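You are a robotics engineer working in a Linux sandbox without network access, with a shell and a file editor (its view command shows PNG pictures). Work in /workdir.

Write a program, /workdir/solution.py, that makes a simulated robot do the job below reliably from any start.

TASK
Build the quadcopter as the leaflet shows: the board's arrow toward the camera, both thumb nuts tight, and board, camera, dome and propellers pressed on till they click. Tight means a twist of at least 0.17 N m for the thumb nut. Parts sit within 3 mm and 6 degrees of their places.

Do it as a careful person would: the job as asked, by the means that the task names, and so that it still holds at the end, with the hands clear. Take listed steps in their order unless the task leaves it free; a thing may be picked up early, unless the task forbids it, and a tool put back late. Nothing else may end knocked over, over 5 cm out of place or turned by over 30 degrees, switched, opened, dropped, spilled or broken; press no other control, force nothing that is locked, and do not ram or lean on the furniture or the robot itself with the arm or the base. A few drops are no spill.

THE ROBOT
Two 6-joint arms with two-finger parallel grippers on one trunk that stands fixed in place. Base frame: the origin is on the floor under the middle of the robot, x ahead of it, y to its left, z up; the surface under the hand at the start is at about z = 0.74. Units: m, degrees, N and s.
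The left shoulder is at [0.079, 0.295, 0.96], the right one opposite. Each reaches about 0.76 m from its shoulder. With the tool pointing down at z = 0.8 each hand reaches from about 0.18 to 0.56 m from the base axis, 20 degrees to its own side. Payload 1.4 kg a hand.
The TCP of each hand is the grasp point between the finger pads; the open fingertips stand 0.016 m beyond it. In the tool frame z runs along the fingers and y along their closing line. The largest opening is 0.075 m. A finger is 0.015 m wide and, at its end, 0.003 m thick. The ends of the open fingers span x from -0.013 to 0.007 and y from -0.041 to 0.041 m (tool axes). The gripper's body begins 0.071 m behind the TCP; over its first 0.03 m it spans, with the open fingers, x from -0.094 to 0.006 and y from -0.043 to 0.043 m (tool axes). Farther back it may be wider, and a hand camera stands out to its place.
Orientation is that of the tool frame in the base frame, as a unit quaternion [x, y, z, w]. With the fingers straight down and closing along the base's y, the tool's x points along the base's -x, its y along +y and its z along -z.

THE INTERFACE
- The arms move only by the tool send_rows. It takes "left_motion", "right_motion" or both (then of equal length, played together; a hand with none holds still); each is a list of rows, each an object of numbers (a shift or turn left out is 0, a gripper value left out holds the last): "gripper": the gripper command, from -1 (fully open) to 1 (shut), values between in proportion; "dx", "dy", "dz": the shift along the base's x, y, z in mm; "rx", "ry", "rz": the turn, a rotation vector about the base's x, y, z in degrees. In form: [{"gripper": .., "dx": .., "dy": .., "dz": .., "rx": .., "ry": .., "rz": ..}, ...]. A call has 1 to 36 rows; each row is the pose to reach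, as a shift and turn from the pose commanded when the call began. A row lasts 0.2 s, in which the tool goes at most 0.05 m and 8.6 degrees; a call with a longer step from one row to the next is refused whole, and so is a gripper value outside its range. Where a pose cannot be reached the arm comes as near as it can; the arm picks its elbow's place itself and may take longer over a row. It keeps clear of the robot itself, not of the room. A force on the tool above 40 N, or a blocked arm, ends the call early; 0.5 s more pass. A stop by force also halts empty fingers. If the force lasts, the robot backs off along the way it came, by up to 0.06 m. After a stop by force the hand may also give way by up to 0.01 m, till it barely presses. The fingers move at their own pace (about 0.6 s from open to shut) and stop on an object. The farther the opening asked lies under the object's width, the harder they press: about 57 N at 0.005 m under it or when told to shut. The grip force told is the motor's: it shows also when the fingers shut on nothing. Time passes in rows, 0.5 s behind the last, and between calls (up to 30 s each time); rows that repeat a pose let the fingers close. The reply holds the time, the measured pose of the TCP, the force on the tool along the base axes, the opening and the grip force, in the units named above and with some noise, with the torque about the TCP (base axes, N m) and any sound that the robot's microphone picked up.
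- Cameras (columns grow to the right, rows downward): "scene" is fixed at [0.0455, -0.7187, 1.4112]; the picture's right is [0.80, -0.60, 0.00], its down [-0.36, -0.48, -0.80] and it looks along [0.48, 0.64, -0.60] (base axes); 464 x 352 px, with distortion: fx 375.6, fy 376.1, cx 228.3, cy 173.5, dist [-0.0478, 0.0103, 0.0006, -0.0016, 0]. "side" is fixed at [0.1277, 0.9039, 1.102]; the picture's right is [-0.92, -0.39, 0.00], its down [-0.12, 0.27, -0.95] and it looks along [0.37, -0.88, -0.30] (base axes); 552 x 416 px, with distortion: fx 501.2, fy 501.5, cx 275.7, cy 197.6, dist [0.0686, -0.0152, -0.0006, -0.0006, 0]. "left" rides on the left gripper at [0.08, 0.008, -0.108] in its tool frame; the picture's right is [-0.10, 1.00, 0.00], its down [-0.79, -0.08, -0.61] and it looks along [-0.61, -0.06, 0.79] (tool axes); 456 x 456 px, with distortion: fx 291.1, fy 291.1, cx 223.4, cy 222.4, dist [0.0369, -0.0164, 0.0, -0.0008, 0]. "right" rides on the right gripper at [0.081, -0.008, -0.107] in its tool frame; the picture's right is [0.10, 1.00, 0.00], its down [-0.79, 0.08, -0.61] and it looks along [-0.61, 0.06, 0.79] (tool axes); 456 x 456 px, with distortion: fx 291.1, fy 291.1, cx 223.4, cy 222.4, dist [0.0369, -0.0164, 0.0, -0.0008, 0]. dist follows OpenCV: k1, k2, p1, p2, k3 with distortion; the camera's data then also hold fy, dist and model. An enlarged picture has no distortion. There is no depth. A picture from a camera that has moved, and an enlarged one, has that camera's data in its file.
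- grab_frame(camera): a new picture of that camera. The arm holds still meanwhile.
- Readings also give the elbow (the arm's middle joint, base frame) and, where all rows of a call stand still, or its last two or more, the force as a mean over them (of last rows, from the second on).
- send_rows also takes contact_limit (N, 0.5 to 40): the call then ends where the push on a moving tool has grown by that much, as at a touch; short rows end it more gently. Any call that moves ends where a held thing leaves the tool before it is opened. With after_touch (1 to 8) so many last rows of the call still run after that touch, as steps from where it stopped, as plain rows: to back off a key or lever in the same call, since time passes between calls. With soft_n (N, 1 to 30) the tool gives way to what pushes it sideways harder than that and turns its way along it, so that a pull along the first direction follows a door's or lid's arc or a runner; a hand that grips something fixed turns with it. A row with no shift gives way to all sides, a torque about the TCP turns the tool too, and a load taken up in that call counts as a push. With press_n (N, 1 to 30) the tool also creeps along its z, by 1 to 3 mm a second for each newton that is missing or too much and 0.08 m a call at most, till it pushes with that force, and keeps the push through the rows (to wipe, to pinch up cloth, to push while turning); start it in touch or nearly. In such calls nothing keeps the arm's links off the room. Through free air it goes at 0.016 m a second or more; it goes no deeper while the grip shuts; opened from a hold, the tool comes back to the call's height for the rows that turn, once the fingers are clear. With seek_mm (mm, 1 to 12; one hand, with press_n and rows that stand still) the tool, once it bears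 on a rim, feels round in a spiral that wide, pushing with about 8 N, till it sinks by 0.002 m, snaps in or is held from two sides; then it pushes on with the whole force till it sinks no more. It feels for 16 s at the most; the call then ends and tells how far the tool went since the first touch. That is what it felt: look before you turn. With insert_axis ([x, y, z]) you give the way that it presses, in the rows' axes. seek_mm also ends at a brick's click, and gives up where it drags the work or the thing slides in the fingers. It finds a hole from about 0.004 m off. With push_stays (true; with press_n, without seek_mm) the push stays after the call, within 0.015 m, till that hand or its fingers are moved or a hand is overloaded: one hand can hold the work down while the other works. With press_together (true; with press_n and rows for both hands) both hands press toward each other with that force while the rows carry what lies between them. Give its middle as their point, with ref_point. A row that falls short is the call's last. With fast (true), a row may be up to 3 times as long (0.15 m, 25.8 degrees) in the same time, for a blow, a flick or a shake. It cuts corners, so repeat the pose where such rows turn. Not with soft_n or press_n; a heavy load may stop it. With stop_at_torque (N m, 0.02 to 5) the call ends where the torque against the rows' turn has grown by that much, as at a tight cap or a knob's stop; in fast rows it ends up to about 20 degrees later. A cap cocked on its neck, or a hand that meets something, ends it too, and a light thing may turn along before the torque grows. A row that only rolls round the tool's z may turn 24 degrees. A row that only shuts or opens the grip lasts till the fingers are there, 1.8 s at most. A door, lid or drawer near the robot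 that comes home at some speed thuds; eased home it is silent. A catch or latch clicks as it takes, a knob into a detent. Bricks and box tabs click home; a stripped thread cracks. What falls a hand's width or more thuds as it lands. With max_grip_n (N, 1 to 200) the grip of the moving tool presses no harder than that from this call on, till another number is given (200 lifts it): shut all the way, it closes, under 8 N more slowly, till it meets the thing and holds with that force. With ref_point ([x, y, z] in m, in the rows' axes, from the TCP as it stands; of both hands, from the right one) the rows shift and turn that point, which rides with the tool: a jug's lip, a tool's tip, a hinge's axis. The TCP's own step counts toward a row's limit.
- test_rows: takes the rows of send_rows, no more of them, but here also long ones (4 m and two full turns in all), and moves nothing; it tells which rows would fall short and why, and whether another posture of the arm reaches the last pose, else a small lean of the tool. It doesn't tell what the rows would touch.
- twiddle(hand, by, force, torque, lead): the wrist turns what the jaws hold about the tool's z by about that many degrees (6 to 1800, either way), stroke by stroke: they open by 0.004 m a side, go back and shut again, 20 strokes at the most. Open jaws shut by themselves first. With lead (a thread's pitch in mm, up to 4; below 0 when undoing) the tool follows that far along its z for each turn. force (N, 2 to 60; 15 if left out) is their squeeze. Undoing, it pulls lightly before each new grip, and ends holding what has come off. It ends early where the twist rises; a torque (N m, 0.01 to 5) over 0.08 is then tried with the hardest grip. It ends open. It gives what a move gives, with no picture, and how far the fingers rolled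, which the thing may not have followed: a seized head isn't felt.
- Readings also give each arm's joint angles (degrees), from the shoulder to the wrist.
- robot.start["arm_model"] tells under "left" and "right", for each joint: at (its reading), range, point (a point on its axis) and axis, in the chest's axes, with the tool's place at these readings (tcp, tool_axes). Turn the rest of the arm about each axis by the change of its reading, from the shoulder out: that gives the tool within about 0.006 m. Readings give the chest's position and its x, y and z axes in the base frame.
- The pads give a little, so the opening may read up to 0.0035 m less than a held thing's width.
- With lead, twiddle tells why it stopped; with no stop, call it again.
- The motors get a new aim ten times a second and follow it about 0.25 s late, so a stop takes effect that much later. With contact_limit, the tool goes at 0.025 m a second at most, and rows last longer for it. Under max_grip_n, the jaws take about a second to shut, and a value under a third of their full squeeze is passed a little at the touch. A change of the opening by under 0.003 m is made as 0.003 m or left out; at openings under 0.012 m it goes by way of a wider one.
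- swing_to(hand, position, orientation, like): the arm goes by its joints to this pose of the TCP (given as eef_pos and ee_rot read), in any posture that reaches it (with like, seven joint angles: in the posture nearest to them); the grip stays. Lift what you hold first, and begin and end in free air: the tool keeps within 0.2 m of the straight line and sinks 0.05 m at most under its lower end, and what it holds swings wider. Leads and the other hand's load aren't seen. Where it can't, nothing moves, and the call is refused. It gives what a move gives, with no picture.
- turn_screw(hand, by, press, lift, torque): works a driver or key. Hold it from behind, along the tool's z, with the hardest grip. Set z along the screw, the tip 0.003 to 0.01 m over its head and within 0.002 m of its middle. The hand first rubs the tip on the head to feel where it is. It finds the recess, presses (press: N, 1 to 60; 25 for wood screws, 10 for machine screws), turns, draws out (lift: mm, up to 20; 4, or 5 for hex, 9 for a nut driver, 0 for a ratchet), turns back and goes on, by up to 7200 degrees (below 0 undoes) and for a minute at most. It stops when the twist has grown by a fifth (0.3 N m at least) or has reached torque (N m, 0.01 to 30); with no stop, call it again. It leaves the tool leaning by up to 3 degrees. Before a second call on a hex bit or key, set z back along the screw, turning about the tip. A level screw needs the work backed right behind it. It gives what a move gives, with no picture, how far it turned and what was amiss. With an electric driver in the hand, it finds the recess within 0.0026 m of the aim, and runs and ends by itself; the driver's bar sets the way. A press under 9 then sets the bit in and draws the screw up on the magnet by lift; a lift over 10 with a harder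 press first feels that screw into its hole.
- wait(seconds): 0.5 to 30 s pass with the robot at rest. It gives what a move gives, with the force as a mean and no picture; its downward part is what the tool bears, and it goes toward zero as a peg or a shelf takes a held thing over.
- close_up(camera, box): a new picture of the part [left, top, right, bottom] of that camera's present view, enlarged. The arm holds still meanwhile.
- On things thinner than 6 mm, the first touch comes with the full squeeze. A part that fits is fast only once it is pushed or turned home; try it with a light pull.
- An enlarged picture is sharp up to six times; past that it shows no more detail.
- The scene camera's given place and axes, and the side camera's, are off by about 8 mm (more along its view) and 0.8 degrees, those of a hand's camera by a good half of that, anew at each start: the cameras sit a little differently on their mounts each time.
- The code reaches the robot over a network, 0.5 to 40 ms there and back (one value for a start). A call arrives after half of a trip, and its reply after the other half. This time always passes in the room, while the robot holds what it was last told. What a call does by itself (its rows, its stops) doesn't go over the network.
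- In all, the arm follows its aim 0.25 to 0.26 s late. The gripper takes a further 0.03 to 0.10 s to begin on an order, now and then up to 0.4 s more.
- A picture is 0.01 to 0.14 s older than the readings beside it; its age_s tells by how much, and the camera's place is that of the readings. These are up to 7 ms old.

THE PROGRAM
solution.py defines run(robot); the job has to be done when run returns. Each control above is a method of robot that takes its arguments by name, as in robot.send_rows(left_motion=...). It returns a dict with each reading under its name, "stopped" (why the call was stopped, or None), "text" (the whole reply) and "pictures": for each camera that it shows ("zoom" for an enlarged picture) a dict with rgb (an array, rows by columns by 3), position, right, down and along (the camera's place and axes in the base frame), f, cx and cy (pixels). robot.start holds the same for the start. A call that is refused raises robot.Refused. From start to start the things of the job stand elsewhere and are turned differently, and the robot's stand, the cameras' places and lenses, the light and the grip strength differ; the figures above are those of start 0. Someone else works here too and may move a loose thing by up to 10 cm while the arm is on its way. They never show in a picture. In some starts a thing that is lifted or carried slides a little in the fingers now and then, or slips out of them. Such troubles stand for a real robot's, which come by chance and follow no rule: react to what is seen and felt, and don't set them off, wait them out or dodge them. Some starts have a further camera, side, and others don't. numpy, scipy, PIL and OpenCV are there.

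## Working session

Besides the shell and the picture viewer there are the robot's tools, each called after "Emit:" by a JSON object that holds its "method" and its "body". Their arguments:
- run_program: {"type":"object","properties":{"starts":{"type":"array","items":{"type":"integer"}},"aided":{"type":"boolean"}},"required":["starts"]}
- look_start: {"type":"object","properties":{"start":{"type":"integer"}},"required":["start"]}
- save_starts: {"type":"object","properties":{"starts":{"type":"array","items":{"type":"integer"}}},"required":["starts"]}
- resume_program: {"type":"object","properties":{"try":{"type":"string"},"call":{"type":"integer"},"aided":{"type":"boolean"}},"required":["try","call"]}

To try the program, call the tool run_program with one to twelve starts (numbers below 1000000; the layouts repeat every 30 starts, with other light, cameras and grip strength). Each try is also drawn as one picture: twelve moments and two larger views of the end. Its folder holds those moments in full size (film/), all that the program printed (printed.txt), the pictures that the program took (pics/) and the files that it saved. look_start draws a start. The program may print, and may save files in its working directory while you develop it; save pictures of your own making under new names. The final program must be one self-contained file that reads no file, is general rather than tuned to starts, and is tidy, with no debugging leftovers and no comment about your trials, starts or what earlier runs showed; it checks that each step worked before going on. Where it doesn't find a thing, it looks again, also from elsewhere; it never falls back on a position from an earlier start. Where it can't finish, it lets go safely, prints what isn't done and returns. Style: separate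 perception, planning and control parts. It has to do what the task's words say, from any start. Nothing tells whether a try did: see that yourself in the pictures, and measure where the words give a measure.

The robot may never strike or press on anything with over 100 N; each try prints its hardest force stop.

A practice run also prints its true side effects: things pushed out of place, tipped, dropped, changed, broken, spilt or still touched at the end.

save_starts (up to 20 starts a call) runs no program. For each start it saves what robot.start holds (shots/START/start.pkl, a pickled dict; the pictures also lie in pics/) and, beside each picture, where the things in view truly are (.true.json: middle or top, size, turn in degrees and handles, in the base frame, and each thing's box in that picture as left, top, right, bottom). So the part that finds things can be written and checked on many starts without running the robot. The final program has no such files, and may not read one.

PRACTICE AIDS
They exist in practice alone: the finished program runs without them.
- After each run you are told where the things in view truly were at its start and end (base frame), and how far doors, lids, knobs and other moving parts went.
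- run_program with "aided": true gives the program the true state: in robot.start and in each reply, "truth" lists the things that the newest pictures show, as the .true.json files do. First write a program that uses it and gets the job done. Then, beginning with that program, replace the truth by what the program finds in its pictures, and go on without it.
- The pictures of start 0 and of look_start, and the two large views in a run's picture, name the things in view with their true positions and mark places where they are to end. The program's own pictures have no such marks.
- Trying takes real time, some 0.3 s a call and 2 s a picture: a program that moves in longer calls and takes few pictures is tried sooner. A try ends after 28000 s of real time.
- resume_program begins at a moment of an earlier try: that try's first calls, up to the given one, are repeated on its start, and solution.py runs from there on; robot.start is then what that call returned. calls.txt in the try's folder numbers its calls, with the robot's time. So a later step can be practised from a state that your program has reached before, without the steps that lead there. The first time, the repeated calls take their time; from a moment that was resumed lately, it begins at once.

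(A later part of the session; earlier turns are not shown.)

```bash
cd /workdir && cat src/g_scene.py src/f_belief.py
```

```text
# ======================================================================================
# Perception: finding and following the parts
# ======================================================================================

HUES = ('red', 'orange', 'yellow', 'green', 'teal', 'blue', 'purple')
# What gives a part away: the pixels' class, their middle on the part and their radius (mm), and their least area (cm²).
TELLTALES = {'grey hub': ('dark', (0, 0, 10), 65, 45), 'black plate': ('dark', (0, 0, 8), 45, 25),
             'teal battery': ('teal', (0, 0, 25), 40, 7), 'red arm': ('red', (-20, 0, 18), 55, 6),
             'white arm': ('dark', (0, 0, 33), 16, 0.4), 'yellow guard': ('yellow', (16, 0, 10), 55, 3),
             'blue prop': ('blue', (0, 0, 7), 50, 2.5), 'orange prop': ('orange', (0, 0, 7), 50, 2.5),
             'green board': ('green', (0, 0, 10), 22, 2.5), 'red camera': ('red', (0, 0, 18), 15, 1.3),
             'purple nut': ('purple', (0, 0, 18), 14, 1), 'white dome': ('faint', (0, 0, 8), 26, 0.8)}
# The map of the table: its cells' size and their middles, with rows along x and columns along y.
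CELL = 4 * MM
GRID = np.stack(np.meshgrid(np.arange(0.1, 0.86, CELL), np.arange(-0.76, 0.76, CELL), [TABLE], indexing='ij'),
                axis=-1)[:, :, 0].astype(np.float32)
# The share of a model's edges that must show in a picture, to find a part and to follow one.
FOUND, FOLLOWED = 0.62, 0.5


def white_of(rgb):
    """The table top's colour, from a picture that is mostly of the table."""
    pixels = rgb[:300:3, ::3].reshape(-1, 3).astype(float)
    brightness = pixels.sum(axis=1)
    return np.median(pixels[brightness > np.percentile(brightness, 75)], axis=0)


def colour_masks(view):
    """Which pixels have each of the kit's hues, which are dark, which look like the table, and its faint edges."""
    features = view.smooth(0.8)
    chroma = np.linalg.norm(features[..., 1:], axis=2) / (features[..., 0] + 0.08)
    hues = unit((np.array([COLOURS[hue] for hue in HUES]) @ TO_FEATURE.T)[:, 1:])
    nearest = np.argmax(features[..., 1:] @ hues.T, axis=2)
    masks = {hue: (nearest == k) & (chroma > 0.55) for k, hue in enumerate(HUES)}
    masks['dark'] = (chroma <= 0.55) & (features[..., 0] < 0.5)
    masks['table'] = (chroma < 0.16) & (features[..., 0] > 0.55)
    steepness = np.hypot(*(cv2.Sobel(view.smooth(1.2)[..., 0], cv2.CV_32F, a, 1 - a) / 8 for a in (0, 1)))
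    masks['faint'] = (steepness > 0.014) & (cv2.erode(masks['table'].astype(np.uint8), np.ones((3, 3))) > 0)
    return masks


def disc(radius):
    return cv2.getStructuringElement(cv2.MORPH_ELLIPSE, (2 * radius + 1,) * 2)


def silhouette(view, bodies, grow=0):
    mask = np.zeros(view.size[::-1], np.uint8)
    for model, T in bodies:
        pixels = np.clip(view.pixels(apply(T, model.corners)), -5000, 5000).round().astype(np.int32)
        for hull in model.hulls(pixels):
            cv2.fillConvexPoly(mask, cv2.convexHull(hull), 1)
    return cv2.dilate(mask, disc(grow)) > 0


def frame_of(view, model, T):
    """The corners of the pixel box round a model."""
    pixels = view.pixels(apply(T, model.corners))
    return pixels.min(axis=0), pixels.max(axis=0)


def colour_match(view, model, T, others):
    """The share of a model's visible surface that has about the colour it should have, and the share in view."""
    low, high = frame_of(view, model, T)
    xs, ys = (np.linspace(a, b, 28) for a, b in zip(low, high))
    pixels = np.stack(np.meshgrid(xs, ys), axis=-1).reshape(-1, 2)
    own = np.isfinite(model.cast(T, view.rays(pixels))[0])
    pixels = pixels[own & view.holds(pixels)]
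    _, body, expected, _ = cast_all([(model, T), *others], view.rays(pixels))
    if np.sum(body == 0) < 5:
        return 0.0, 0.0
    column, row = pixels[body == 0].round().astype(int).T
    found, expected = view.smooth(0.8)[row, column], expected[body == 0]
    tints = [f[:, 1:] / (f[:, :1] + 0.15) for f in (found, expected)]
    alike = np.linalg.norm(tints[0] - tints[1], axis=1) < 0.25 + 0.5 * np.linalg.norm(tints[1], axis=1)
    ratio = (found[:, 0] + 0.1) / (expected[:, 0] + 0.1)
    return float(np.mean(alike & (ratio > 0.5) & (ratio < 1.9))), float(len(found) / own.sum())


def from_above(view, camera, masks, height):
    """Masks of a view laid on the map, as if all that they show were at one height over the table."""
    seen = apply(inv(camera), GRID + (0, 0, height))
    pixels = np.where((np.linalg.norm(seen, axis=2) < 0.62)[..., None], view.pixels(seen), -9).astype(np.float32)
    return cv2.remap(np.dstack(masks).astype(np.float32), pixels, None, cv2.INTER_LINEAR)


class Scene:
    """Keeps track of the kit's parts through the pictures of the hand cameras."""

    def __init__(self, hands):
        self.hands = hands
        self.parts = [Part(kind, colour) for kind, colour, count in KIT for _ in range(count)]
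        self.hub, self.belief, self.glimpses = self.parts[0], Belief(hands, self.parts), []

    def those(self, state=None, kind=None, colour=None):
        return [part for part in self.parts if state in (None, part.state) and kind in (None, part.kind)
                and colour in (None, part.colour)]

    def whole(self, part):
        """The model of a part with all that is mounted on it."""
        return part.model.joined([(p.model, inv(part.T) @ p.T) for p in self.parts if p.rides_on(part)])

    def calibrate(self, hand):
        """Finds the table's colour in a hand's camera, and where that camera truly sits, from the fingers in it."""
        picture = hand.picture()
        hand.white = white_of(picture['rgb'])
        views = [View(picture, hand.white), View(hand.picture([88, 130, 368, 410]), hand.white)]
        fingers, told, carry = gripper_model(hand.opening), inv(hand.told_mount), adjoint(hand.told_mount)
        T = shift_into_place(views[0], fingers, told, [], 36)[0]
        fit = refine(views, fingers, T, carry @ spread(4, 0.3) @ carry.T, (), (12, 12, 6, 3), told)
        log('calibrate', hand.name, fit.score, twist_of(told @ inv(fit.T)) / U, hand.white)
        if fit.score > FOUND:
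            hand.mount = inv(fit.T)
        return fit.score > FOUND

    def _around(self, hand, view, without=(), riders=False):
        """The gripper and the parts that may show in a view, as models with their poses in the camera."""
        bodies, to_camera = [(gripper_model(hand.opening), inv(hand.mount))], inv(hand.T @ hand.mount)
        bodies += [(gripper_model(other.opening), to_camera @ other.T) for other in self.hands
                   if other is not hand and length(other.T[:3, 3] - hand.T[:3, 3]) < 0.3]
        for part in self.parts:
            left_out = any(part is other or (riders and part.rides_on(other)) for other in without)
            if part.state != 'unseen' and not left_out and not (part.rides_on(self.hub) and self.hub.state == 'unseen'):
                T = to_camera @ part.T
                low, high = frame_of(view, part.model, T)
                if T[2, 3] > 0.02 and np.all(high > 0) and np.all(low < view.size):
                    bodies.append((part.model, T))
        return bodies

    def _view(self, hand):
        hand.view = View(hand.picture(), hand.white)
        self.belief.note_move(hand)
        return hand.view

    def _zoom(self, hand, model, T, least=0.1):
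        """An enlarged view, at least that many metres wide, of a model that is at T in a hand's camera."""
        low, high = (np.clip(corner, 0, hand.view.size) for corner in frame_of(hand.view, model, T))
        side = int(np.clip(max(*(high - low) + 24, least * hand.view.f / T[2, 3]), 76, hand.view.size.min()))
        left, top = np.clip((low + high - side) / 2, 0, hand.view.size - side).astype(int).tolist()
        view = View(hand.picture([left, top, left + side, top + side]), hand.white)
        self.belief.note_move(hand)
        return view

    def look(self, hand):
        """Takes a picture, follows the loose parts in it, and searches it for those that are missing."""
        view = self._view(hand)
        eye = (hand.T @ hand.mount)[:3, 3]
        for part in sorted(self.those('loose'), key=lambda p: length(p.T[:3, 3] - eye)):
            self._follow(hand, view, part)
        masks = colour_masks(view)
        for kind, colour, _ in KIT:
            for part in self.those('unseen', kind, colour):
                if not any(self._try(hand, view, part, spot) for spot in self._seeds(hand, view, part, masks)):
                    break
        if self.hub.parent is None and not self.those('mounted'):
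            vote = np.where(masks['table'], 1, -1) * ~silhouette(view, self._around(hand, view), 5)
            self.glimpses.append((hand, hand.angles, vote.astype(np.int8)))
        show(self, hand, view, 'look')

    def inspect(self, hand, part):
        """Looks closely at a loose or mounted part; true if it is about where it was thought to be."""
        view = self._zoom(hand, self.whole(part), self.belief.expect(hand, part)[0])
        found = self._follow(hand, view, part)
        show(self, hand, view, 'inspect')
        return found

    def _follow(self, hand, view, part):
        """Fits a part near its expected place; one that is clearly not there counts as unseen again."""
        model, (T, covariance) = self.whole(part), self.belief.expect(hand, part)
        low, high = frame_of(view, model, T)
        if T[2, 3] < 0.02 or length(T[:3, 3]) > 0.6 or np.any(high < 0) or np.any(low > view.size):
            return False
        others, scale = self._around(hand, view, [part], riders=True), view.f / T[2, 3]
        share = colour_match(view, model, T, others)[1]
        if share < 0.2 and len(Outline(view, model, T, others)) < 100:
            return False
        reach = 3 * math.sqrt(np.linalg.eigvalsh(covariance[:3, :3])[-1]) * scale
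        start = shift_into_place(view, model, T, others, reach)[0] if reach > 7 else T
        fit = refine([view], model, start, 2 * covariance, others, (8, 5, 3), T)
        log('follow', hand.name, part, share, reach, fit.score, fit.count, self.belief.surprise(hand, part, fit), twist_of(inv(T) @ fit.T) / U)
        if fit.count < 10:
            return False
        if fit.score < FOUND or self.belief.surprise(hand, part, fit) > 25:
            yaws = (-14, -7, 0, 7, 14) if part.period else (0,)
            start = max((shift_into_place(view, model, T @ place(yaw=yaw), others, reach + 12 * MM * scale)
                         for yaw in yaws), key=lambda trial: trial[1])[0]
            moved = refine([view], model, start, covariance + spread((10, 10, 0.3), (0.3, 0.3, 10)), others, (10, 6, 3), T)
            log('moved?', moved.score, twist_of(inv(T) @ moved.T) / U)
            if (share > 0.4 or moved.count > 150) and moved.score > max(FOUND, fit.score + (0.05 if fit.score < FOUND else -0.03)):
                self.belief.doubt(part, 10, 10)
                fit = moved
        if fit.score > FOLLOWED and self.belief.surprise(hand, part, fit) < 40:
            self.belief.update(hand, part, fit)
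            return True
        if part.state == 'loose' and share > 0.6 and length(T[:3, 3]) < 0.45:
            log('LOST', part)
            part.state = 'unseen'
        return False

    def _seeds(self, hand, view, part, masks):
        """Places on the table where pixels that no known thing explains suggest a part, the likeliest first."""
        name, point, radius, least = TELLTALES[str(part)]
        unexplained = ~silhouette(view, self._around(hand, view), 5 if name == 'faint' else 3)
        layers = from_above(view, hand.T @ hand.mount, [masks[name] & unexplained, masks['table'] & unexplained,
                                                        unexplained], point[2] * MM)
        sigma = 0.6 * radius * MM / CELL
        area = cv2.GaussianBlur(layers[..., 0], (0, 0), sigma) * 2 * math.pi * (100 * sigma * CELL) ** 2
        round_about = cv2.blur(layers, (int(2 * (radius + 25) * MM / CELL),) * 2)
        peaks = ((area == cv2.dilate(area, np.ones((int(sigma) * 2 + 1,) * 2))) & (area > least)
                 & (round_about[..., 1] > 0.25 * round_about[..., 2]))
        return GRID[peaks][np.argsort(-area[peaks])] + (0, 0, point[2] * MM)

    def _try(self, hand, view, part, spot):
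        """Tests whether a missing part stands at a spot, at any yaw, and confirms that in an enlarged picture."""
        others, camera, model = self._around(hand, view), hand.T @ hand.mount, self.whole(part)
        _, point, radius, _ = TELLTALES[str(part)]
        reach = (0.35 * radius + 9) * MM * view.f / apply(inv(camera), spot)[2]
        starts = (inv(camera) @ place(*spot, yaw) @ pose(None, -np.array(point) * MM)
                  for yaw in np.arange(0, part.period or 1, 15))
        trials = sorted((shift_into_place(view, model, T, others[:1], reach) for T in starts), key=lambda t: -t[1])
        if trials[0][1] < 0.28:
            return False
        last, fits = part.local, []
        for T, _ in trials[:3]:
            part.local = place(*(camera @ T)[:2, 3], TABLE, yaw_of(camera @ T))
            self.belief.forget(part, 15, 10)
            prior, covariance = self.belief.expect(hand, part)
            fits.append((refine([view], model, T, covariance, others, (10, 6, 3), prior), part.local, prior, covariance))
        fit, part.local, prior, covariance = max(fits, key=lambda entry: entry[0].score)
        colour, share = colour_match(view, model, fit.T, others)
        log('try', hand.name, part, (camera @ fit.T)[:3, 3] * 100, yaw_of(camera @ fit.T), trials[0][1], fit.score, fit.count, colour, share)
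        if fit.score > 0.56 and colour > 0.4 and share > (0.8 if part.colour == 'white' else 0.55):
            zoom = self._zoom(hand, model, fit.T)
            fit = refine([zoom], model, fit.T, covariance, others, (12, 8, 5, 3), prior)
            log('confirm', part, fit.score, fit.count, colour_match(zoom, model, fit.T, others), self.belief.surprise(hand, part, fit))
            show(self, hand, zoom, 'confirm', [(model, fit.T)])
            if fit.score > (0.55 if part.kind == 'dome' else FOUND) and self.belief.surprise(hand, part, fit) < 25:
                part.state = 'loose'
                self.belief.update(hand, part, fit)
                return True
        part.local = last
        return False

    def inspect_held(self, hand, target=None):
        """Fits the held part in the fingers, and what it is to go on in the same picture; true if they are there."""
        part = hand.held
        model, T, taken = self.whole(part), inv(hand.mount) @ part.local, inv(hand.mount) @ hand.taken
        view = self._zoom(hand, model, T, 0.1 if target is None else 0.12)
        others = self._around(hand, view, [part], riders=True)
        fit = refine([view], model, T, spread((1, 1, 0.3), (1, 1, 3)), others, (12, 8, 5, 3), taken)
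        free = refine([view], model, fit.T, spread(4, 6), others, (12, 8, 5, 3))
        if free.score < FOUND:
            start = shift_into_place(view, model, T, others, 10 * MM * view.f / T[2, 3])[0]
            free = max(free, refine([view], model, start, spread(6, 10), others, (24, 16, 10, 5, 3), T),
                       key=lambda f: f.score)
        log('held', part, fit.score, fit.count, twist_of(inv(taken) @ fit.T) / U, 'free', free.score, twist_of(inv(taken) @ free.T) / U)
        if free.score > max(FOLLOWED, fit.score + 0.06):
            fit, hand.taken = free, hand.mount @ free.T
        if fit.score > FOLLOWED:
            part.local = hand.mount @ fit.T
        found = fit.score > FOLLOWED and (target is None or self._follow(hand, view, target))
        show(self, hand, view, 'held')
        return found

    def misfit(self, hand, part, seat):
        """How a mounted part lies off its seat, as a twist; None if it can't be made out."""
        T = self.belief.expect(hand, part)[0]
        view = self._zoom(hand, part.model, T, 0.12)
        self._follow(hand, view, self.hub)
        T = self.belief.expect(hand, part)[0]
        fit = refine([view], part.model, T, spread((0.7, 0.7, 3), (3, 3, 5)), self._around(hand, view, [part]), (16, 10, 5, 3))
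        off = twist_of(inv(self.belief.expect(hand, part.parent)[0] @ seat) @ fit.T)
        log('misfit', part, fit.score, fit.count, off / U)
        show(self, hand, view, 'seat')
        return off if fit.score > FOLLOWED else None

    def bare_table(self):
        """The cells of the map that mostly showed as table top, or on which a part lies."""
        votes = sum(from_above(hand.view, hand.gauge.truly(angles)[0] @ hand.mount, [vote], 0)
                    for hand, angles, vote in self.glimpses)
        bare = (votes > 0.3).astype(np.uint8)
        for part in self.those('loose'):
            cells = np.rint((apply(part.T, part.model.corners) - GRID[0, 0])[:, 1::-1] / CELL).astype(np.int32)
            cv2.fillConvexPoly(bare, cv2.convexHull(cells), 1)
        bare = cv2.morphologyEx(cv2.morphologyEx(bare, cv2.MORPH_CLOSE, disc(4)), cv2.MORPH_OPEN, disc(6))
        _, labels, stats, _ = cv2.connectedComponentsWithStats(bare)
        return labels == 1 + np.argmax(stats[1:, cv2.CC_STAT_AREA])
# ======================================================================================
# Perception: what is believed about the parts and the arms
# ======================================================================================

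SOLIDS = {'hub': hub_solids, 'camera': camera_solids, 'board': board_solids, 'arm': arm_solids, 'plate': plate_solids,
          'nut': nut_solids, 'guard': guard_solids, 'prop': prop_solids, 'battery': battery_solids, 'dome': dome_solids}
KIT = [('hub', 'grey', 1), ('plate', 'black', 1), ('battery', 'teal', 1), ('arm', 'red', 2), ('arm', 'white', 2),
       ('guard', 'yellow', 4), ('prop', 'blue', 2), ('prop', 'orange', 2), ('board', 'green', 1), ('camera', 'red', 1),
       ('nut', 'purple', 2), ('dome', 'white', 1)]
# The turn after which a part looks the same again; 0 for round ones.
PERIODS = {'plate': 180, 'battery': 180, 'prop': 180, 'nut': 0, 'dome': 0}


class Part:
    """A piece of the kit. It is 'unseen', 'loose' on the table, 'held' by a hand, or 'mounted' on another part."""

    def __init__(self, kind, colour):
        self.kind, self.colour, self.period = kind, colour, PERIODS.get(kind, 360)
        self.model = Model(SOLIDS[kind](colour))
        self.state, self.parent, self.local = 'unseen', None, None

    def __str__(self):
        return f'{self.colour} {self.kind}'

    @property
    def T(self):
        return self.local if self.parent is None else self.parent.T @ self.local

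    def rides_on(self, other):
        return self.parent is other or (isinstance(self.parent, Part) and self.parent.rides_on(other))


class Belief:
    """A Kalman filter over both arms' errors and over each part's shift and turn on what carries it."""

    def __init__(self, hands, parts):
        sizes = [len(Gauge.DOUBT)] * len(hands) + [3] * len(parts)
        ends = np.cumsum(sizes)
        self.span = {thing: np.arange(end - size, end) for thing, size, end in zip([*hands, *parts], sizes, ends)}
        self.P = np.diag(np.r_[np.tile(Gauge.DOUBT, len(hands)), np.zeros(3 * len(parts))] ** 2)
        self.last = {hand: hand.angles for hand in hands}

    def forget(self, part, shift_mm, turn_deg):
        """Drops what is known of a part's place, but for the given doubt."""
        self.P[self.span[part], :] = self.P[:, self.span[part]] = 0
        self.doubt(part, shift_mm, turn_deg)

    def doubt(self, part, shift_mm, turn_deg):
        span = self.span[part]
        self.P[span, span] += np.array([shift_mm * MM, shift_mm * MM, turn_deg * DEG]) ** 2

    def note_move(self, hand):
        """Lets the passing part of an arm's error fade as its joints move."""
        travel = length(hand.angles - self.last[hand])
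        if travel > 0.05:
            kept, play = 0.85 * math.exp(-travel / 20), self.span[hand][Gauge.PLAY]
            hand.gauge.error[Gauge.PLAY] *= kept
            self.P[play, :] *= kept
            self.P[:, play] *= kept
            self.P[play, play] += (1 - kept ** 2) * Gauge.DOUBT[Gauge.PLAY] ** 2
            self.P[self.span[hand], self.span[hand]] += (0.01 * Gauge.DOUBT) ** 2 * min(1.0, travel / 30)
            self.last[hand] = hand.angles

    def _slopes(self, hand, part):
        """A part's pose in a hand's camera, and its twist there for each entry of the state."""
        tool, arm = hand.gauge.truly(hand.angles)
        T, slopes, link = part.T, np.zeros((6, len(self.P))), part
        slopes[:, self.span[hand]] = -adjoint(inv(T) @ tool) @ arm
        while link is not None:
            slopes[:, self.span[link]] = adjoint(inv(T) @ link.T @ pose(link.local[:3, :3].T))[:, [0, 1, 5]]
            link = link.parent
        return inv(tool @ hand.mount) @ T, slopes

    def expect(self, hand, part):
        """Where a hand's camera should see a part, and the covariance of that."""
        T, slopes = self._slopes(hand, part)
        return T, slopes @ self.P @ slopes.T + spread(0.3, 0.3)

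    def _weigh(self, hand, part, fit):
        T, slopes = self._slopes(hand, part)
        covariance = np.linalg.inv(fit.information + np.linalg.inv(spread(100, 60)))
        miss = twist_of(inv(T) @ fit.T) + covariance @ fit.pull
        noise = 4 * covariance + spread(0.25, (0.4, 0.4, 0.3 if part.period else 180))
        return miss, slopes, slopes @ self.P @ slopes.T + noise

    def surprise(self, hand, part, fit):
        """The squared Mahalanobis distance of a fit from what was expected."""
        miss, _, total = self._weigh(hand, part, fit)
        return float(miss @ np.linalg.solve(total, miss))

    def update(self, hand, part, fit):
        miss, slopes, total = self._weigh(hand, part, fit)
        total = total * max(1.0, miss @ np.linalg.solve(total, miss) / 12)
        gain = np.linalg.solve(total, slopes @ self.P).T
        step, shrink = gain @ miss, gain @ slopes @ self.P
        self.P -= (shrink + shrink.T) / 2
        for thing, span in self.span.items():
            if not isinstance(thing, Part):
                thing.gauge.error += step[span]
            elif thing.state in ('loose', 'mounted'):
                dx, dy, yaw = step[span]
                thing.local = pose(turn([0, 0, yaw]) @ thing.local[:3, :3], thing.local[:3, 3] + (dx, dy, 0))
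```

```bash
cd /workdir && cat src/h_plan.py src/c_parts.py
```

```text
# ======================================================================================
# Planning: grips, room for the gripper, and places on the table
# ======================================================================================

# How high over its seat a part first meets its fit, and how high it rests until it is fastened (mm).
FITS = {'camera': (4.5, 1.5), 'board': (4.5, 1.3), 'arm': (11, 0), 'plate': (18.3, 0.5), 'nut': (14.3, 6),
        'guard': (19.5, 0), 'prop': (8, 1.5), 'battery': (12.3, 0), 'dome': (7, 1.5)}
CLICKING = ('camera', 'board', 'prop', 'dome')


class Seat:
    """A place that the leaflet shows for a part: a pose on the hub, or on the part in another seat."""

    def __init__(self, base, kind, colour, x=0.0, y=0.0, z=0.0, yaw=0.0):
        self.base, self.kind, self.colour = base, kind, colour
        self.local = place(yaw=yaw) @ place(x * MM, y * MM, z * MM)
        self.entry, self.rest = np.array(FITS[kind]) * MM
        self.part, self.done = None, False

    def __str__(self):
        return f'{self.colour} {self.kind}'

    @property
    def parent(self):
        return self.base.part if isinstance(self.base, Seat) else self.base

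    @property
    def T(self):
        return self.parent.T @ self.local

    def poses(self):
        """All poses of a part that fill this seat."""
        return [self.T @ place(yaw=yaw) for yaw in range(0, 360, PERIODS.get(self.kind, 360) or 30)]


def leaflet(hub):
    """The seats, step by step. The hub's camera is toward its -y, and the board's arrow toward the board's -y."""
    arms = {yaw: Seat(hub, 'arm', colour, REACH, yaw=yaw) for yaw, colour in ARM_COLOURS.items()}
    return [[Seat(hub, 'camera', 'red', 0, SOCKET_AT, DECK)], [Seat(hub, 'board', 'green', 0, 0, DECK)],
            list(arms.values()),
            [Seat(hub, 'plate', 'black', 0, 0, BEAM)],
            [Seat(hub, 'nut', 'purple', side * STUD, 0, PLATE) for side in (-1, 1)],
            [Seat(arm, 'guard', 'yellow', 0, 0, BEAM) for arm in arms.values()],
            [Seat(arm, 'prop', PROP_COLOURS[yaw], 0, 0, MOTOR) for yaw, arm in arms.items()],
            [Seat(hub, 'battery', 'teal', 0, 0, PLATE)], [Seat(hub, 'dome', 'white', 0, MAST_AT, MAST)]]


ANY = tuple(range(0, 360, 15))
TILTS = (-10, 0, 8, 16, 24, 32, 40, 48)
# Where a part may be pinched: the middle and the fingertips' height (mm), the width (mm), the headings, and a cost.
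HOLDS = {
    'hub': [((0, MAST_AT, 30), 11.8, ANY, 0)],
    'camera': [((0, 0, 8), 22, (90, 270), 0)],
    'board': [((0, 0, 6.2), 36, (0, 90, 180, 270), 0)],
    'arm': [((-52, 0, 13), 16, (0, 180), 0), ((0, 0, 26.5), 27.9, ANY, 0.5)],
    'plate': [((0, 0, 7), 44.2, (90, 270), 0)],
    'nut': [((0, 0, 9), 24.6, ANY, 0)],
    'guard': [((0, 0, 2.5), 39.2, ANY, 0), ((0, 0, 6.5), 39.2, ANY, 1.5)],
    'prop': [((0, 0, 3), 15, ANY, 0), ((0, 0, 9.8), 15, ANY, 3)],
    'battery': [((0, 0, 15), 36.7, (90, 270), 0)],
    'dome': [((0, 0, 2.5), 34.1, ANY, 0)],
}
PINCH = np.array([1, 0, 10]) * MM
FINGERTIP = np.array([(6.8, 0, 15), (5.1, 0, 16), (-3.3, 0, 16), (-5.4, 0, 15)]) * MM
WIDE = 0.075
# The room left beside each finger when taking a part, and when letting it go.
TAKE_GAP, LEAVE_GAP = 6 * MM, 4 * MM


def gripper_points():
    """Points along the edges of the shut gripper and of its camera, and how each moves with the opening."""
    model = Model([Solid(solid.rings, solid.colour) for solid in gripper_solids(0) + [box(74, 103, -20, 20, -137, -105, 'black')]])
    points, slides = [], []
    for a, b in model.edges[:, :2]:
        solid = np.searchsorted(model.first_corner, a, side='right') - 1
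        hull, ends = model.hulls(model.corners)[solid], model.corners[[a, b]]
        finger, count = abs(hull[:, 1].mean()) > 0.5 * MM and np.ptp(hull[:, 1]) < 30 * MM, length(ends[1] - ends[0])
        points.append(np.linspace(*ends, int(count / (4 * MM if ends[0, 2] > -30 * MM else 10 * MM)) + 2))
        slides.append(np.full(len(points[-1]), np.sign(hull[:, 1].mean()) / 2 if finger else 0.0))
    points, slides = np.vstack(points), np.concatenate(slides)
    keep = np.unique(np.c_[np.rint(points / (2 * MM)), slides], axis=0, return_index=True)[1]
    return points[keep], np.outer(slides[keep], (0, 1, 0))


GRIPPER_POINTS, GRIPPER_SLIDES = gripper_points()


def gripper_cloud(tools, openings):
    """The gripper's points at each of many tool poses."""
    points = GRIPPER_POINTS + GRIPPER_SLIDES * np.reshape(openings, (-1, 1, 1))
    return points @ tools[:, :3, :3].transpose(0, 2, 1) + tools[:, None, :3, 3]


class Relief:
    """The heights of some bodies on a grid: what is met by anything that comes straight down."""

    def __init__(self, bodies, corner, size, cell, floor):
        self.corner, self.cell = np.array(corner[:2]), cell
        self.heights = np.full([int(s / cell) for s in size], floor, np.float32)
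        hulls = [hull for model, T in bodies for hull in model.hulls(apply(T, model.corners))]
        for hull in sorted(hulls, key=lambda h: h[:, 2].max()):
            cells = np.rint((hull[:, :2] - self.corner)[:, ::-1] / cell * 16).astype(np.int32)
            cv2.fillConvexPoly(self.heights, cv2.convexHull(cells), float(hull[:, 2].max()), shift=4)

    @classmethod
    def of_table(cls, bodies):
        return cls(bodies, GRID[0, 0], np.array(GRID.shape[:2]) * CELL + 1e-6, CELL / 2, TABLE - 3 * MM)

    def grown(self, by):
        wider = copy.copy(self)
        wider.heights = cv2.dilate(self.heights, disc(round(by / self.cell)))
        return wider

    def under(self, points):
        cells = np.rint((points[..., :2] - self.corner) / self.cell).astype(int)
        return self.heights[tuple(np.clip(cells[..., k], 0, self.heights.shape[k] - 1) for k in (0, 1))]

    def clearance(self, clouds):
        return (clouds[..., 2] - self.under(clouds)).min(axis=-1)


class Grips:
    """All ways to hold one kind of part: tool poses in its frame, with their widths, tilts and costs."""

    def __init__(self, part):
        rows = []
        for (point, width, headings, cost), tilt in itertools.product(HOLDS[part.kind], TILTS):
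            for heading in headings:
                R = aimed((0, 0, 0), heading, tilt)[:3, :3]
                offset = np.r_[(R @ PINCH)[:2], (FINGERTIP @ R[2]).min()]
                rows.append((pose(R, np.array(point) * MM - offset), width * MM, tilt, cost + abs(tilt) / 12 + (tilt < 0)))
        tools, widths, tilts, costs = (np.array(column) for column in zip(*rows))
        own = Relief([(part.model, np.eye(4))], (-0.12, -0.12), (0.24, 0.24), 0.5 * MM, -1.0).grown(1.5 * MM)
        fits = np.all([own.clearance(gripper_cloud(tools, widths + 2 * gap)) > 1 * MM for gap in (3 * MM, TAKE_GAP)], axis=0)
        self.tools, self.widths, self.tilts, self.costs = tools[fits], widths[fits], tilts[fits], costs[fits]


class Room:
    """Rates tool poses by the arm's reach and by how near the gripper comes to things."""

    def __init__(self, bodies, unknown):
        self.relief = Relief.of_table(bodies)
        self.margins = [self.relief.grown(by * MM) for by in (2, 6, 10)]
        self.unknown = unknown

    def costs(self, hand, tools, openings):
        """The cost of coming straight down to each pose; infinite where that can't be done."""
        tools, openings = tools.reshape(-1, 4, 4), np.broadcast_to(openings, tools.shape[:-2]).ravel()
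        margin = np.minimum(hand.gauge.margin(tools), hand.gauge.margin(raised(tools, 0.07)))
        costs, within = np.full(len(tools), np.inf), np.nonzero(margin > 0)[0]
        clouds = gripper_cloud(tools[within], openings[within])
        tight = [relief.clearance(clouds) < 2 * MM for relief in self.margins]
        trunk = np.any((clouds[..., 0] < 0.15) & (np.abs(clouds[..., 1]) < 0.2), axis=1)
        unknown = np.mean(clouds[..., 2] < self.unknown.under(clouds), axis=1)
        roll = np.abs(hand.linkage.solve(tools[within])[:, 5])
        costs[within] = np.where(tight[0] | trunk, np.inf, 2.5 * tight[1] + tight[2] + 8 * np.sqrt(unknown)
                                 + 0.15 * np.maximum(12 - margin[within], 0) + (roll / 110) ** 2)
        return costs


class Move:
    """Which hand takes which part with which grip, and the pose that it brings it to."""

    def __init__(self, cost, hand, part, tool, width, goal):
        self.cost, self.hand, self.part, self.tool, self.width, self.goal = cost, hand, part, tool, width, goal
        self.seat = None


class Planner:
    def __init__(self, scene):
        self.scene, self.site = scene, None
        self.grips = {part.kind: Grips(part) for part in {p.kind: p for p in scene.parts}.values()}
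        self.survey()

    def survey(self):
        """Notes where the table is known to be bare; anything else may be a thing that stands on it."""
        self.unknown = Relief([], GRID[0, 0], np.array(GRID.shape[:2]) * CELL + 1e-6, CELL, 0)
        self.unknown.heights[~self.scene.bare_table()] = TABLE + 0.13

    def room(self, without=None):
        parts = [p for p in self.scene.parts if p.state in ('loose', 'mounted') and p is not without]
        return Room([(p.model, p.T) for p in parts if not p.rides_on(without) or without is None], self.unknown)

    def _takes(self, room, part):
        grips = self.grips[part.kind]
        return {hand: grips.costs + room.costs(hand, part.T @ grips.tools, grips.widths + 2 * TAKE_GAP)
                for hand in self.scene.hands}

    def direct(self, part, goals, steepest):
        """The best move of a part to any of some poses, with the tool tilted by no more than steepest; or None."""
        room, grips, best = self.room(part), self.grips[part.kind], None
        for hand, takes in self._takes(room, part).items():
            usable = np.nonzero(np.isfinite(takes) & (np.abs(grips.tilts) <= steepest))[0]
            usable = usable[np.argsort(takes[usable])[:60]]
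            for goal in goals if len(usable) else ():
                costs = takes[usable] + room.costs(hand, goal @ grips.tools[usable], grips.widths[usable] + 2 * LEAVE_GAP)
                k = usable[np.argmin(costs)]
                if costs.min() < (best.cost if best else np.inf):
                    best = Move(costs.min(), hand, part, grips.tools[k], grips.widths[k], goal)
        return best

    def has_room(self, move, T):
        """Whether the hand of a move can still come down on its part when that is at T."""
        gap = LEAVE_GAP if move.part.state == 'held' else TAKE_GAP
        cost = self.room(move.part).costs(move.hand, (T @ move.tool)[None], move.width + 2 * gap - 2 * MM)
        return np.isfinite(cost[0]) and not (move.part.state == 'held' and self.blockers(move.part, T))

    def blockers(self, part, goal):
        """The loose parts that lie where a part is to go."""
        return [other for other in self.in_zone(Relief.of_table([(part.model, goal)]).grown(4 * MM)) if other is not part]

    def clear(self, parts):
        """A move that sets one of some parts aside, or None."""
        return next(filter(None, (self.aside(part) for part in parts)), None)

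    def site_move(self):
        """The next move toward having the hub on its site."""
        hub = self.scene.hub
        return (self.clear(self.in_zone(self.zone(self.site, 95))) or self.direct(hub, [self.site], 24)
                or self.clear(self.in_zone(self.zone(self.site))) or self.aside(hub, [self.site], 24))

    def next_move(self, seats):
        """The best move that fills one of the seats, or else one that prepares for it; None if there is neither."""
        pairs = [(seat, part) for seat in seats for part in self.scene.those('loose', seat.kind, seat.colour)]
        in_the_way = self.in_zone(self.zone(self.scene.hub.T))
        if seats[0].kind not in ('camera', 'board'):
            move = self.clear([part for part in in_the_way if part.kind != seats[0].kind])
            if move:
                return move
        for steepest in (16, 24):
            moves = []
            for seat, part in pairs:
                move = None if self.blockers(part, seat.T) else self.direct(part, seat.poses(), steepest)
                if move:
                    move.seat = seat
                    moves.append(move)
            if moves:
                return min(moves, key=lambda m: m.cost)
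            for part in in_the_way + [part for _, part in pairs]:
                goals = [T for seat, same in pairs if same is part for T in seat.poses()[:4]]
                move = self.aside(part, goals, steepest)
                if move:
                    return move
        return None

    def _footprint(self, part):
        return np.unique(np.rint(part.model.corners[:, :2] / (6 * MM)), axis=0) * 6 * MM

    def zone(self, site, radius=None):
        """A relief of the room that the quadcopter needs at a site; with a radius, of that for the hub alone."""
        solids = [prism(circle(0, 0, radius or 105), 0, 90, 'grey')]
        if radius is None:
            solids += [prism(circle(REACH, 0, 72), 0, 90, 'grey').turned(yaw) for yaw in ARM_COLOURS]
        return Relief.of_table([(Model(solids), site)])

    def in_zone(self, zone):
        return [part for part in self.scene.those('loose') if part.kind != 'hub'
                and zone.under(apply(part.T, part.model.corners)).max() > TABLE]

    def choose_site(self):
        """A place for the hub, near the robot with its mast away from it, for which little must be cleared."""
        def cost(site):
            pods = apply(site, [(x * MM, y * MM, 0) for x, y in circle(0, 0, REACH + 30, 4, 45)])
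            return (len(self.in_zone(self.zone(site))) + len(self.in_zone(self.zone(site, 95))) + 20 * abs(site[1, 3])
                    + 20 * site[0, 3] + 5 * np.sum(self.unknown.under(pods) > TABLE))

        self.site = min((place(x, y, TABLE, -90) for x in (0.355, 0.365, 0.375, 0.385, 0.4)
                         for y in (-0.04, -0.02, 0, 0.02, 0.04)), key=cost)
        return self.site

    def aside(self, part, goals=(), steepest=0):
        """The best move of a part to a free place off the site, from which it can then go on to one of the goals."""
        room, grips = self.room(part), self.grips[part.kind]
        taken = (room.relief.heights > TABLE) | (self.zone(self.site).heights > TABLE)
        taken |= cv2.resize(self.unknown.heights, taken.shape[::-1], interpolation=cv2.INTER_NEAREST) > TABLE
        space = copy.copy(room.relief)
        space.heights = cv2.distanceTransform((~taken).astype(np.uint8), cv2.DIST_L2, 3) * space.cell
        spots = np.array([place(x, y, TABLE, yaw) for x in np.arange(0.23, 0.57, 0.02) for y in np.arange(-0.5, 0.5, 0.02)
                          if space.under(np.array([x, y])) > 0.02 for yaw in range(0, 360, 30 if part.period else 360)])
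        if not len(spots):
            return None
        outline = np.vstack([self._footprint(part) * share for share in (0.5, 1)])
        gaps = space.under(outline @ spots[:, :2, :2].transpose(0, 2, 1) + spots[:, None, :2, 3]).min(axis=1)
        crowding = 60 * np.maximum(0.035 - gaps, 0) + 2 * np.linalg.norm(spots[:, :2, 3] - part.T[:2, 3], axis=1)
        onward = {hand: np.min([np.where(np.abs(grips.tilts) <= steepest, grips.costs, np.inf) + room.costs(
            hand, goal @ grips.tools, grips.widths + 2 * LEAVE_GAP) for goal in goals], axis=0) if len(goals)
            else grips.costs for hand in self.scene.hands}
        takes, best = self._takes(room, part), None
        for index in [i for i in np.argsort(crowding) if gaps[i] > 0.008][:400]:
            cost, hand, k = self._cheapest(room, grips, spots[index], takes, LEAVE_GAP)
            cost += crowding[index]
            if cost < (best.cost if best else np.inf):
                cost += self._cheapest(room, grips, spots[index], onward, TAKE_GAP)[0]
                if cost < (best.cost if best else np.inf):
                    best = Move(cost, hand, part, grips.tools[k], grips.widths[k], spots[index])
        return best

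    @staticmethod
    def _cheapest(room, grips, T, other_costs, gap):
        """The cost, hand and grip that suit a part at T best, given what each costs elsewhere."""
        options = []
        for hand, before in other_costs.items():
            ks = np.argsort(np.where(hand.gauge.margin(T @ grips.tools) > 0, before, np.inf))[:8]
            total = before[ks] + room.costs(hand, T @ grips.tools[ks], grips.widths[ks] + 2 * gap)
            options.append((total.min(), hand, ks[np.argmin(total)]))
        return min(options, key=lambda option: option[0])
# ======================================================================================
# Perception: the kit and the gripper (mm; each part stands on z = 0)
# ======================================================================================

DECK, BEAM, PLATE, MOTOR, MAST = 10.0, 23.5, 27.5, 43.0, 60.0
STUD, REACH, MAST_AT, SOCKET_AT = 52.0, 118.0, 58.0, -57.4
ARM_COLOURS = {45: 'white', 135: 'white', 225: 'red', 315: 'red'}
PROP_COLOURS = {45: 'blue', 135: 'orange', 225: 'blue', 315: 'orange'}


def bevelled(a, b, z0, z1, cut, colour, edges):
    rings = ((cut, z0), (0, z0 + cut), (0, z1 - cut), (cut, z1))
    return Solid([[(x, y, z) for x, y in cut_rectangle(a - d, b - d, 0.02 if d else cut)] for d, z in rings],
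                 colour, edges)


def pin(x, y, radius, z0, z1, colour):
    return lathe(x, y, [(radius, z0), (radius, z1 - 1.5), (radius - 1, z1)], colour, 12, 'outline')


def tab(x0, x1, y0, y1):
    rings = ((0, DECK), (0, DECK + 3.2), (0.7, DECK + 3.9))
    return Solid([[(x, y, z) for x, y in rectangle(x0 + d, x1 - d, y0 + d, y1 - d)] for d, z in rings],
                 'black', 'outline')


def hub_solids(colour):
    solids = [prism(cut_rectangle(68, 68, 39.8), 5, DECK, colour), prism(circle(0, 0, 55, 8), 0, 5, 'black', 'none'),
              tab(-7.5, 7.5, -47.1, -45), patch([(-7.1, -27), (0, -40.2), (7.1, -27)], DECK, 'yellow'),
              lathe(0, MAST_AT, [(5.9, DECK), (5.9, MAST - 0.8), (5.1, MAST)], 'black', 16, 'outline'),
              pin(0, MAST_AT, 3, MAST, 67, 'steel')]
    for yaw, mark in ARM_COLOURS.items():
        seat = [patch(rectangle(33, 66, -8, 8), DECK, mark), pin(39, 0, 2.45, DECK, 21, 'steel'),
                pin(59, 0, 2.45, DECK, 21, 'steel')]
        solids += [solid.turned(yaw) for solid in seat] + [tab(19, 21.2, -7.5, 7.5).turned(yaw - 45)]
    for side in (-1, 1):
        solids += [lathe(side * STUD, 0, [(5.35, DECK), (5.35, BEAM)], 'brass', 6, 'all'),
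                   pin(side * STUD, 0, 2.9, BEAM, 41.8, 'steel'),
                   patch(rectangle(side * 15 - 2.5, side * 15 + 2.5, -15, 15), DECK, 'yellow'),
                   tab(side * 13.25 - 1, side * 13.25 + 1, -65.8, -47.2)]
    return solids


def arm_solids(colour):
    return [lathe(0, 0, [(20.35, 0), (20.35, BEAM)], colour, 24), box(-86, -15, -8, 8, DECK, BEAM, colour),
            box(-45.7, -15, -7.7, 7.7, 0, DECK, colour), pin(-28, 0, 1.95, BEAM, 31.8, colour),
            box(-51, -36, -2.8, 2.8, BEAM, 24.4, 'black', 'outline'), patch(rectangle(-51, -36, -0.8, 0.8), 24.4, 'yellow'),
            lathe(0, 0, [(13.9, BEAM), (13.9, 36.8)], 'black', 24),
            lathe(0, 0, [(13.95, 36.8), (13.95, 40.3), (12.1, MOTOR)], 'steel', 24), pin(0, 0, 2.5, MOTOR, 51, 'steel'),
            *[patch(circle(x, 0, 3, 16), BEAM, 'hole') for x in (-79, -59)],
            *[patch(circle(x, y, 2.26, 6), MOTOR, 'orange') for x, y in circle(0, 0, 8.8, 6)]]


def guard_solids(colour):
    solids = (bow(0, 14.95, 19.6, 0, 360, 0, 11.9, colour, 20) + bow(-28, 2.6, 6.6, 0, 360, 0, 4.8, colour, 12)
              + bow(0, 56.1, 59.1, -70, 70, 21, 28, colour, 14) + [box(-23, -19, -3, 3, 0, 4.8, colour, 'outline')])
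    for yaw in (-62, 0, 62):
        solids += [box(18.6, 58.9, -1.9, 1.9, 0, 3.4, colour).turned(yaw),
                   box(56.4, 58.9, -1.9, 1.9, 3.4, 21, colour).turned(yaw)]
    return solids


def plate_solids(colour):
    half = [box(42, 62, -11.9, 11.9, 0, 3.9, colour), patch(circle(STUD, 0, 3.7, 16), 3.9, 'steel'),
            box(19.4, 22.1, -40.8, 40.8, 4, 16.3, colour), box(-19.4, 19.4, 38.4, 40.8, 4, 16.3, colour)]
    return [prism(cut_rectangle(42, 44, 14), 0, 4, colour)] + half + [solid.turned(180) for solid in half]


def battery_solids(colour):
    return [bevelled(18.35, 37, 0, 30, 2.2, colour, 'outline'), patch(rectangle(-15.6, 15.6, -7.1, 7.1), 30, 'white')]


def board_solids(colour):
    rail = Solid([[(x, y, z) for x, y in rectangle(12.4, 17.9 - d, d - 17.9, 17.9 - d)]
                  for d, z in ((2, 0), (0, 3), (0, 8))], 'black')
    return [box(-18, 18, -18, 18, 8, 10.6, colour), box(-4.6, 4.6, -4.6, 4.6, 10.6, 12, 'black'),
            prism([(-7, -7), (0, -17), (7, -7)], 10.6, 12.3, 'yellow'),
            rail, rail.turned(180)]


def camera_solids(colour):
    lens = lathe(0, 0, [(7.05, 9), (7.05, 19.4), (6.4, 20)], 'black', 16).moved(pose(rx(90), (0, 0, 13 * MM)))
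    return [bevelled(11, 9, 0, 24, 2, colour, 'all'), lens]


def nut_solids(colour):
    return [lathe(0, 0, [(7.45, 0), (7.45, 9)], colour), lathe(0, 0, [(12.3, 9), (12.3, 21)], colour, 24),
            patch(circle(0, 0, 4.5, 16), 21, 'black')]


def dome_solids(colour):
    return [lathe(0, 0, [(17.05, 0), (17.05, 12), (12.05, 16)], colour, 24)]


def prop_solids(colour):
    rings = [[(8.8 * math.sin(u) * math.cos(v), 1.1 * math.sin(u) * math.sin(v), 25.8 - 23.8 * math.cos(u))
              for v in np.arange(8) * math.pi / 4] for u in np.linspace(0.12, math.pi - 0.12, 9)]
    pitch = -18.8 if colour == 'blue' else 18.8
    blade = Solid(rings, colour, 'outline').moved(pose(rx(pitch) @ ry(90) @ rz(90), (0, 0, 4.9 * MM)))
    return [lathe(0, 0, [(7.5, 0), (7.5, 14), (4.5, 16)], colour), blade, blade.turned(180)]


def gripper_solids(opening):
    """The fingers at an opening (m) and the body behind them, in the tool frame."""
    half, solids = opening / MM / 2, []
    # Height, front edge, back edge, inner face and outer face of a finger.
    levels = [(-54, 8.9, -86, 3.8, 22.5), (-44.5, 6.9, -60.9, 3.25, 21.3), (-26.7, 7.1, -42.8, 1.95, 13.45),
              (-8.9, 6.5, -24.5, 0.25, 7), (15, 6.8, -5.4, -0.05, 2.85), (16, 5.1, -3.3, 0.65, 1.6)]
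    for side in (1, -1):
        rings = [[(x, y, z) for x, y in rectangle(back, front, *sorted((side * (half + inner), side * (half + outer))))]
                 for z, front, back, inner, outer in levels]
        solids += [Solid(rings[k:k + 2], 'gripper', 'outline') for k in range(len(rings) - 1)]
        solids.append(box(-94, 7, *sorted((side * (half + 3), side * (half + 23))), -62, -54, 'gripper', 'none'))
    return solids + [box(-40, 7, half - 35, half + 22, -64, -56, 'gripper', 'none'),
                     box(-94, 7, -43, 43, -101, -63, 'gripper', 'none')]


@functools.lru_cache(maxsize=8)
def gripper_model(opening):
    return Model(gripper_solids(opening))
```

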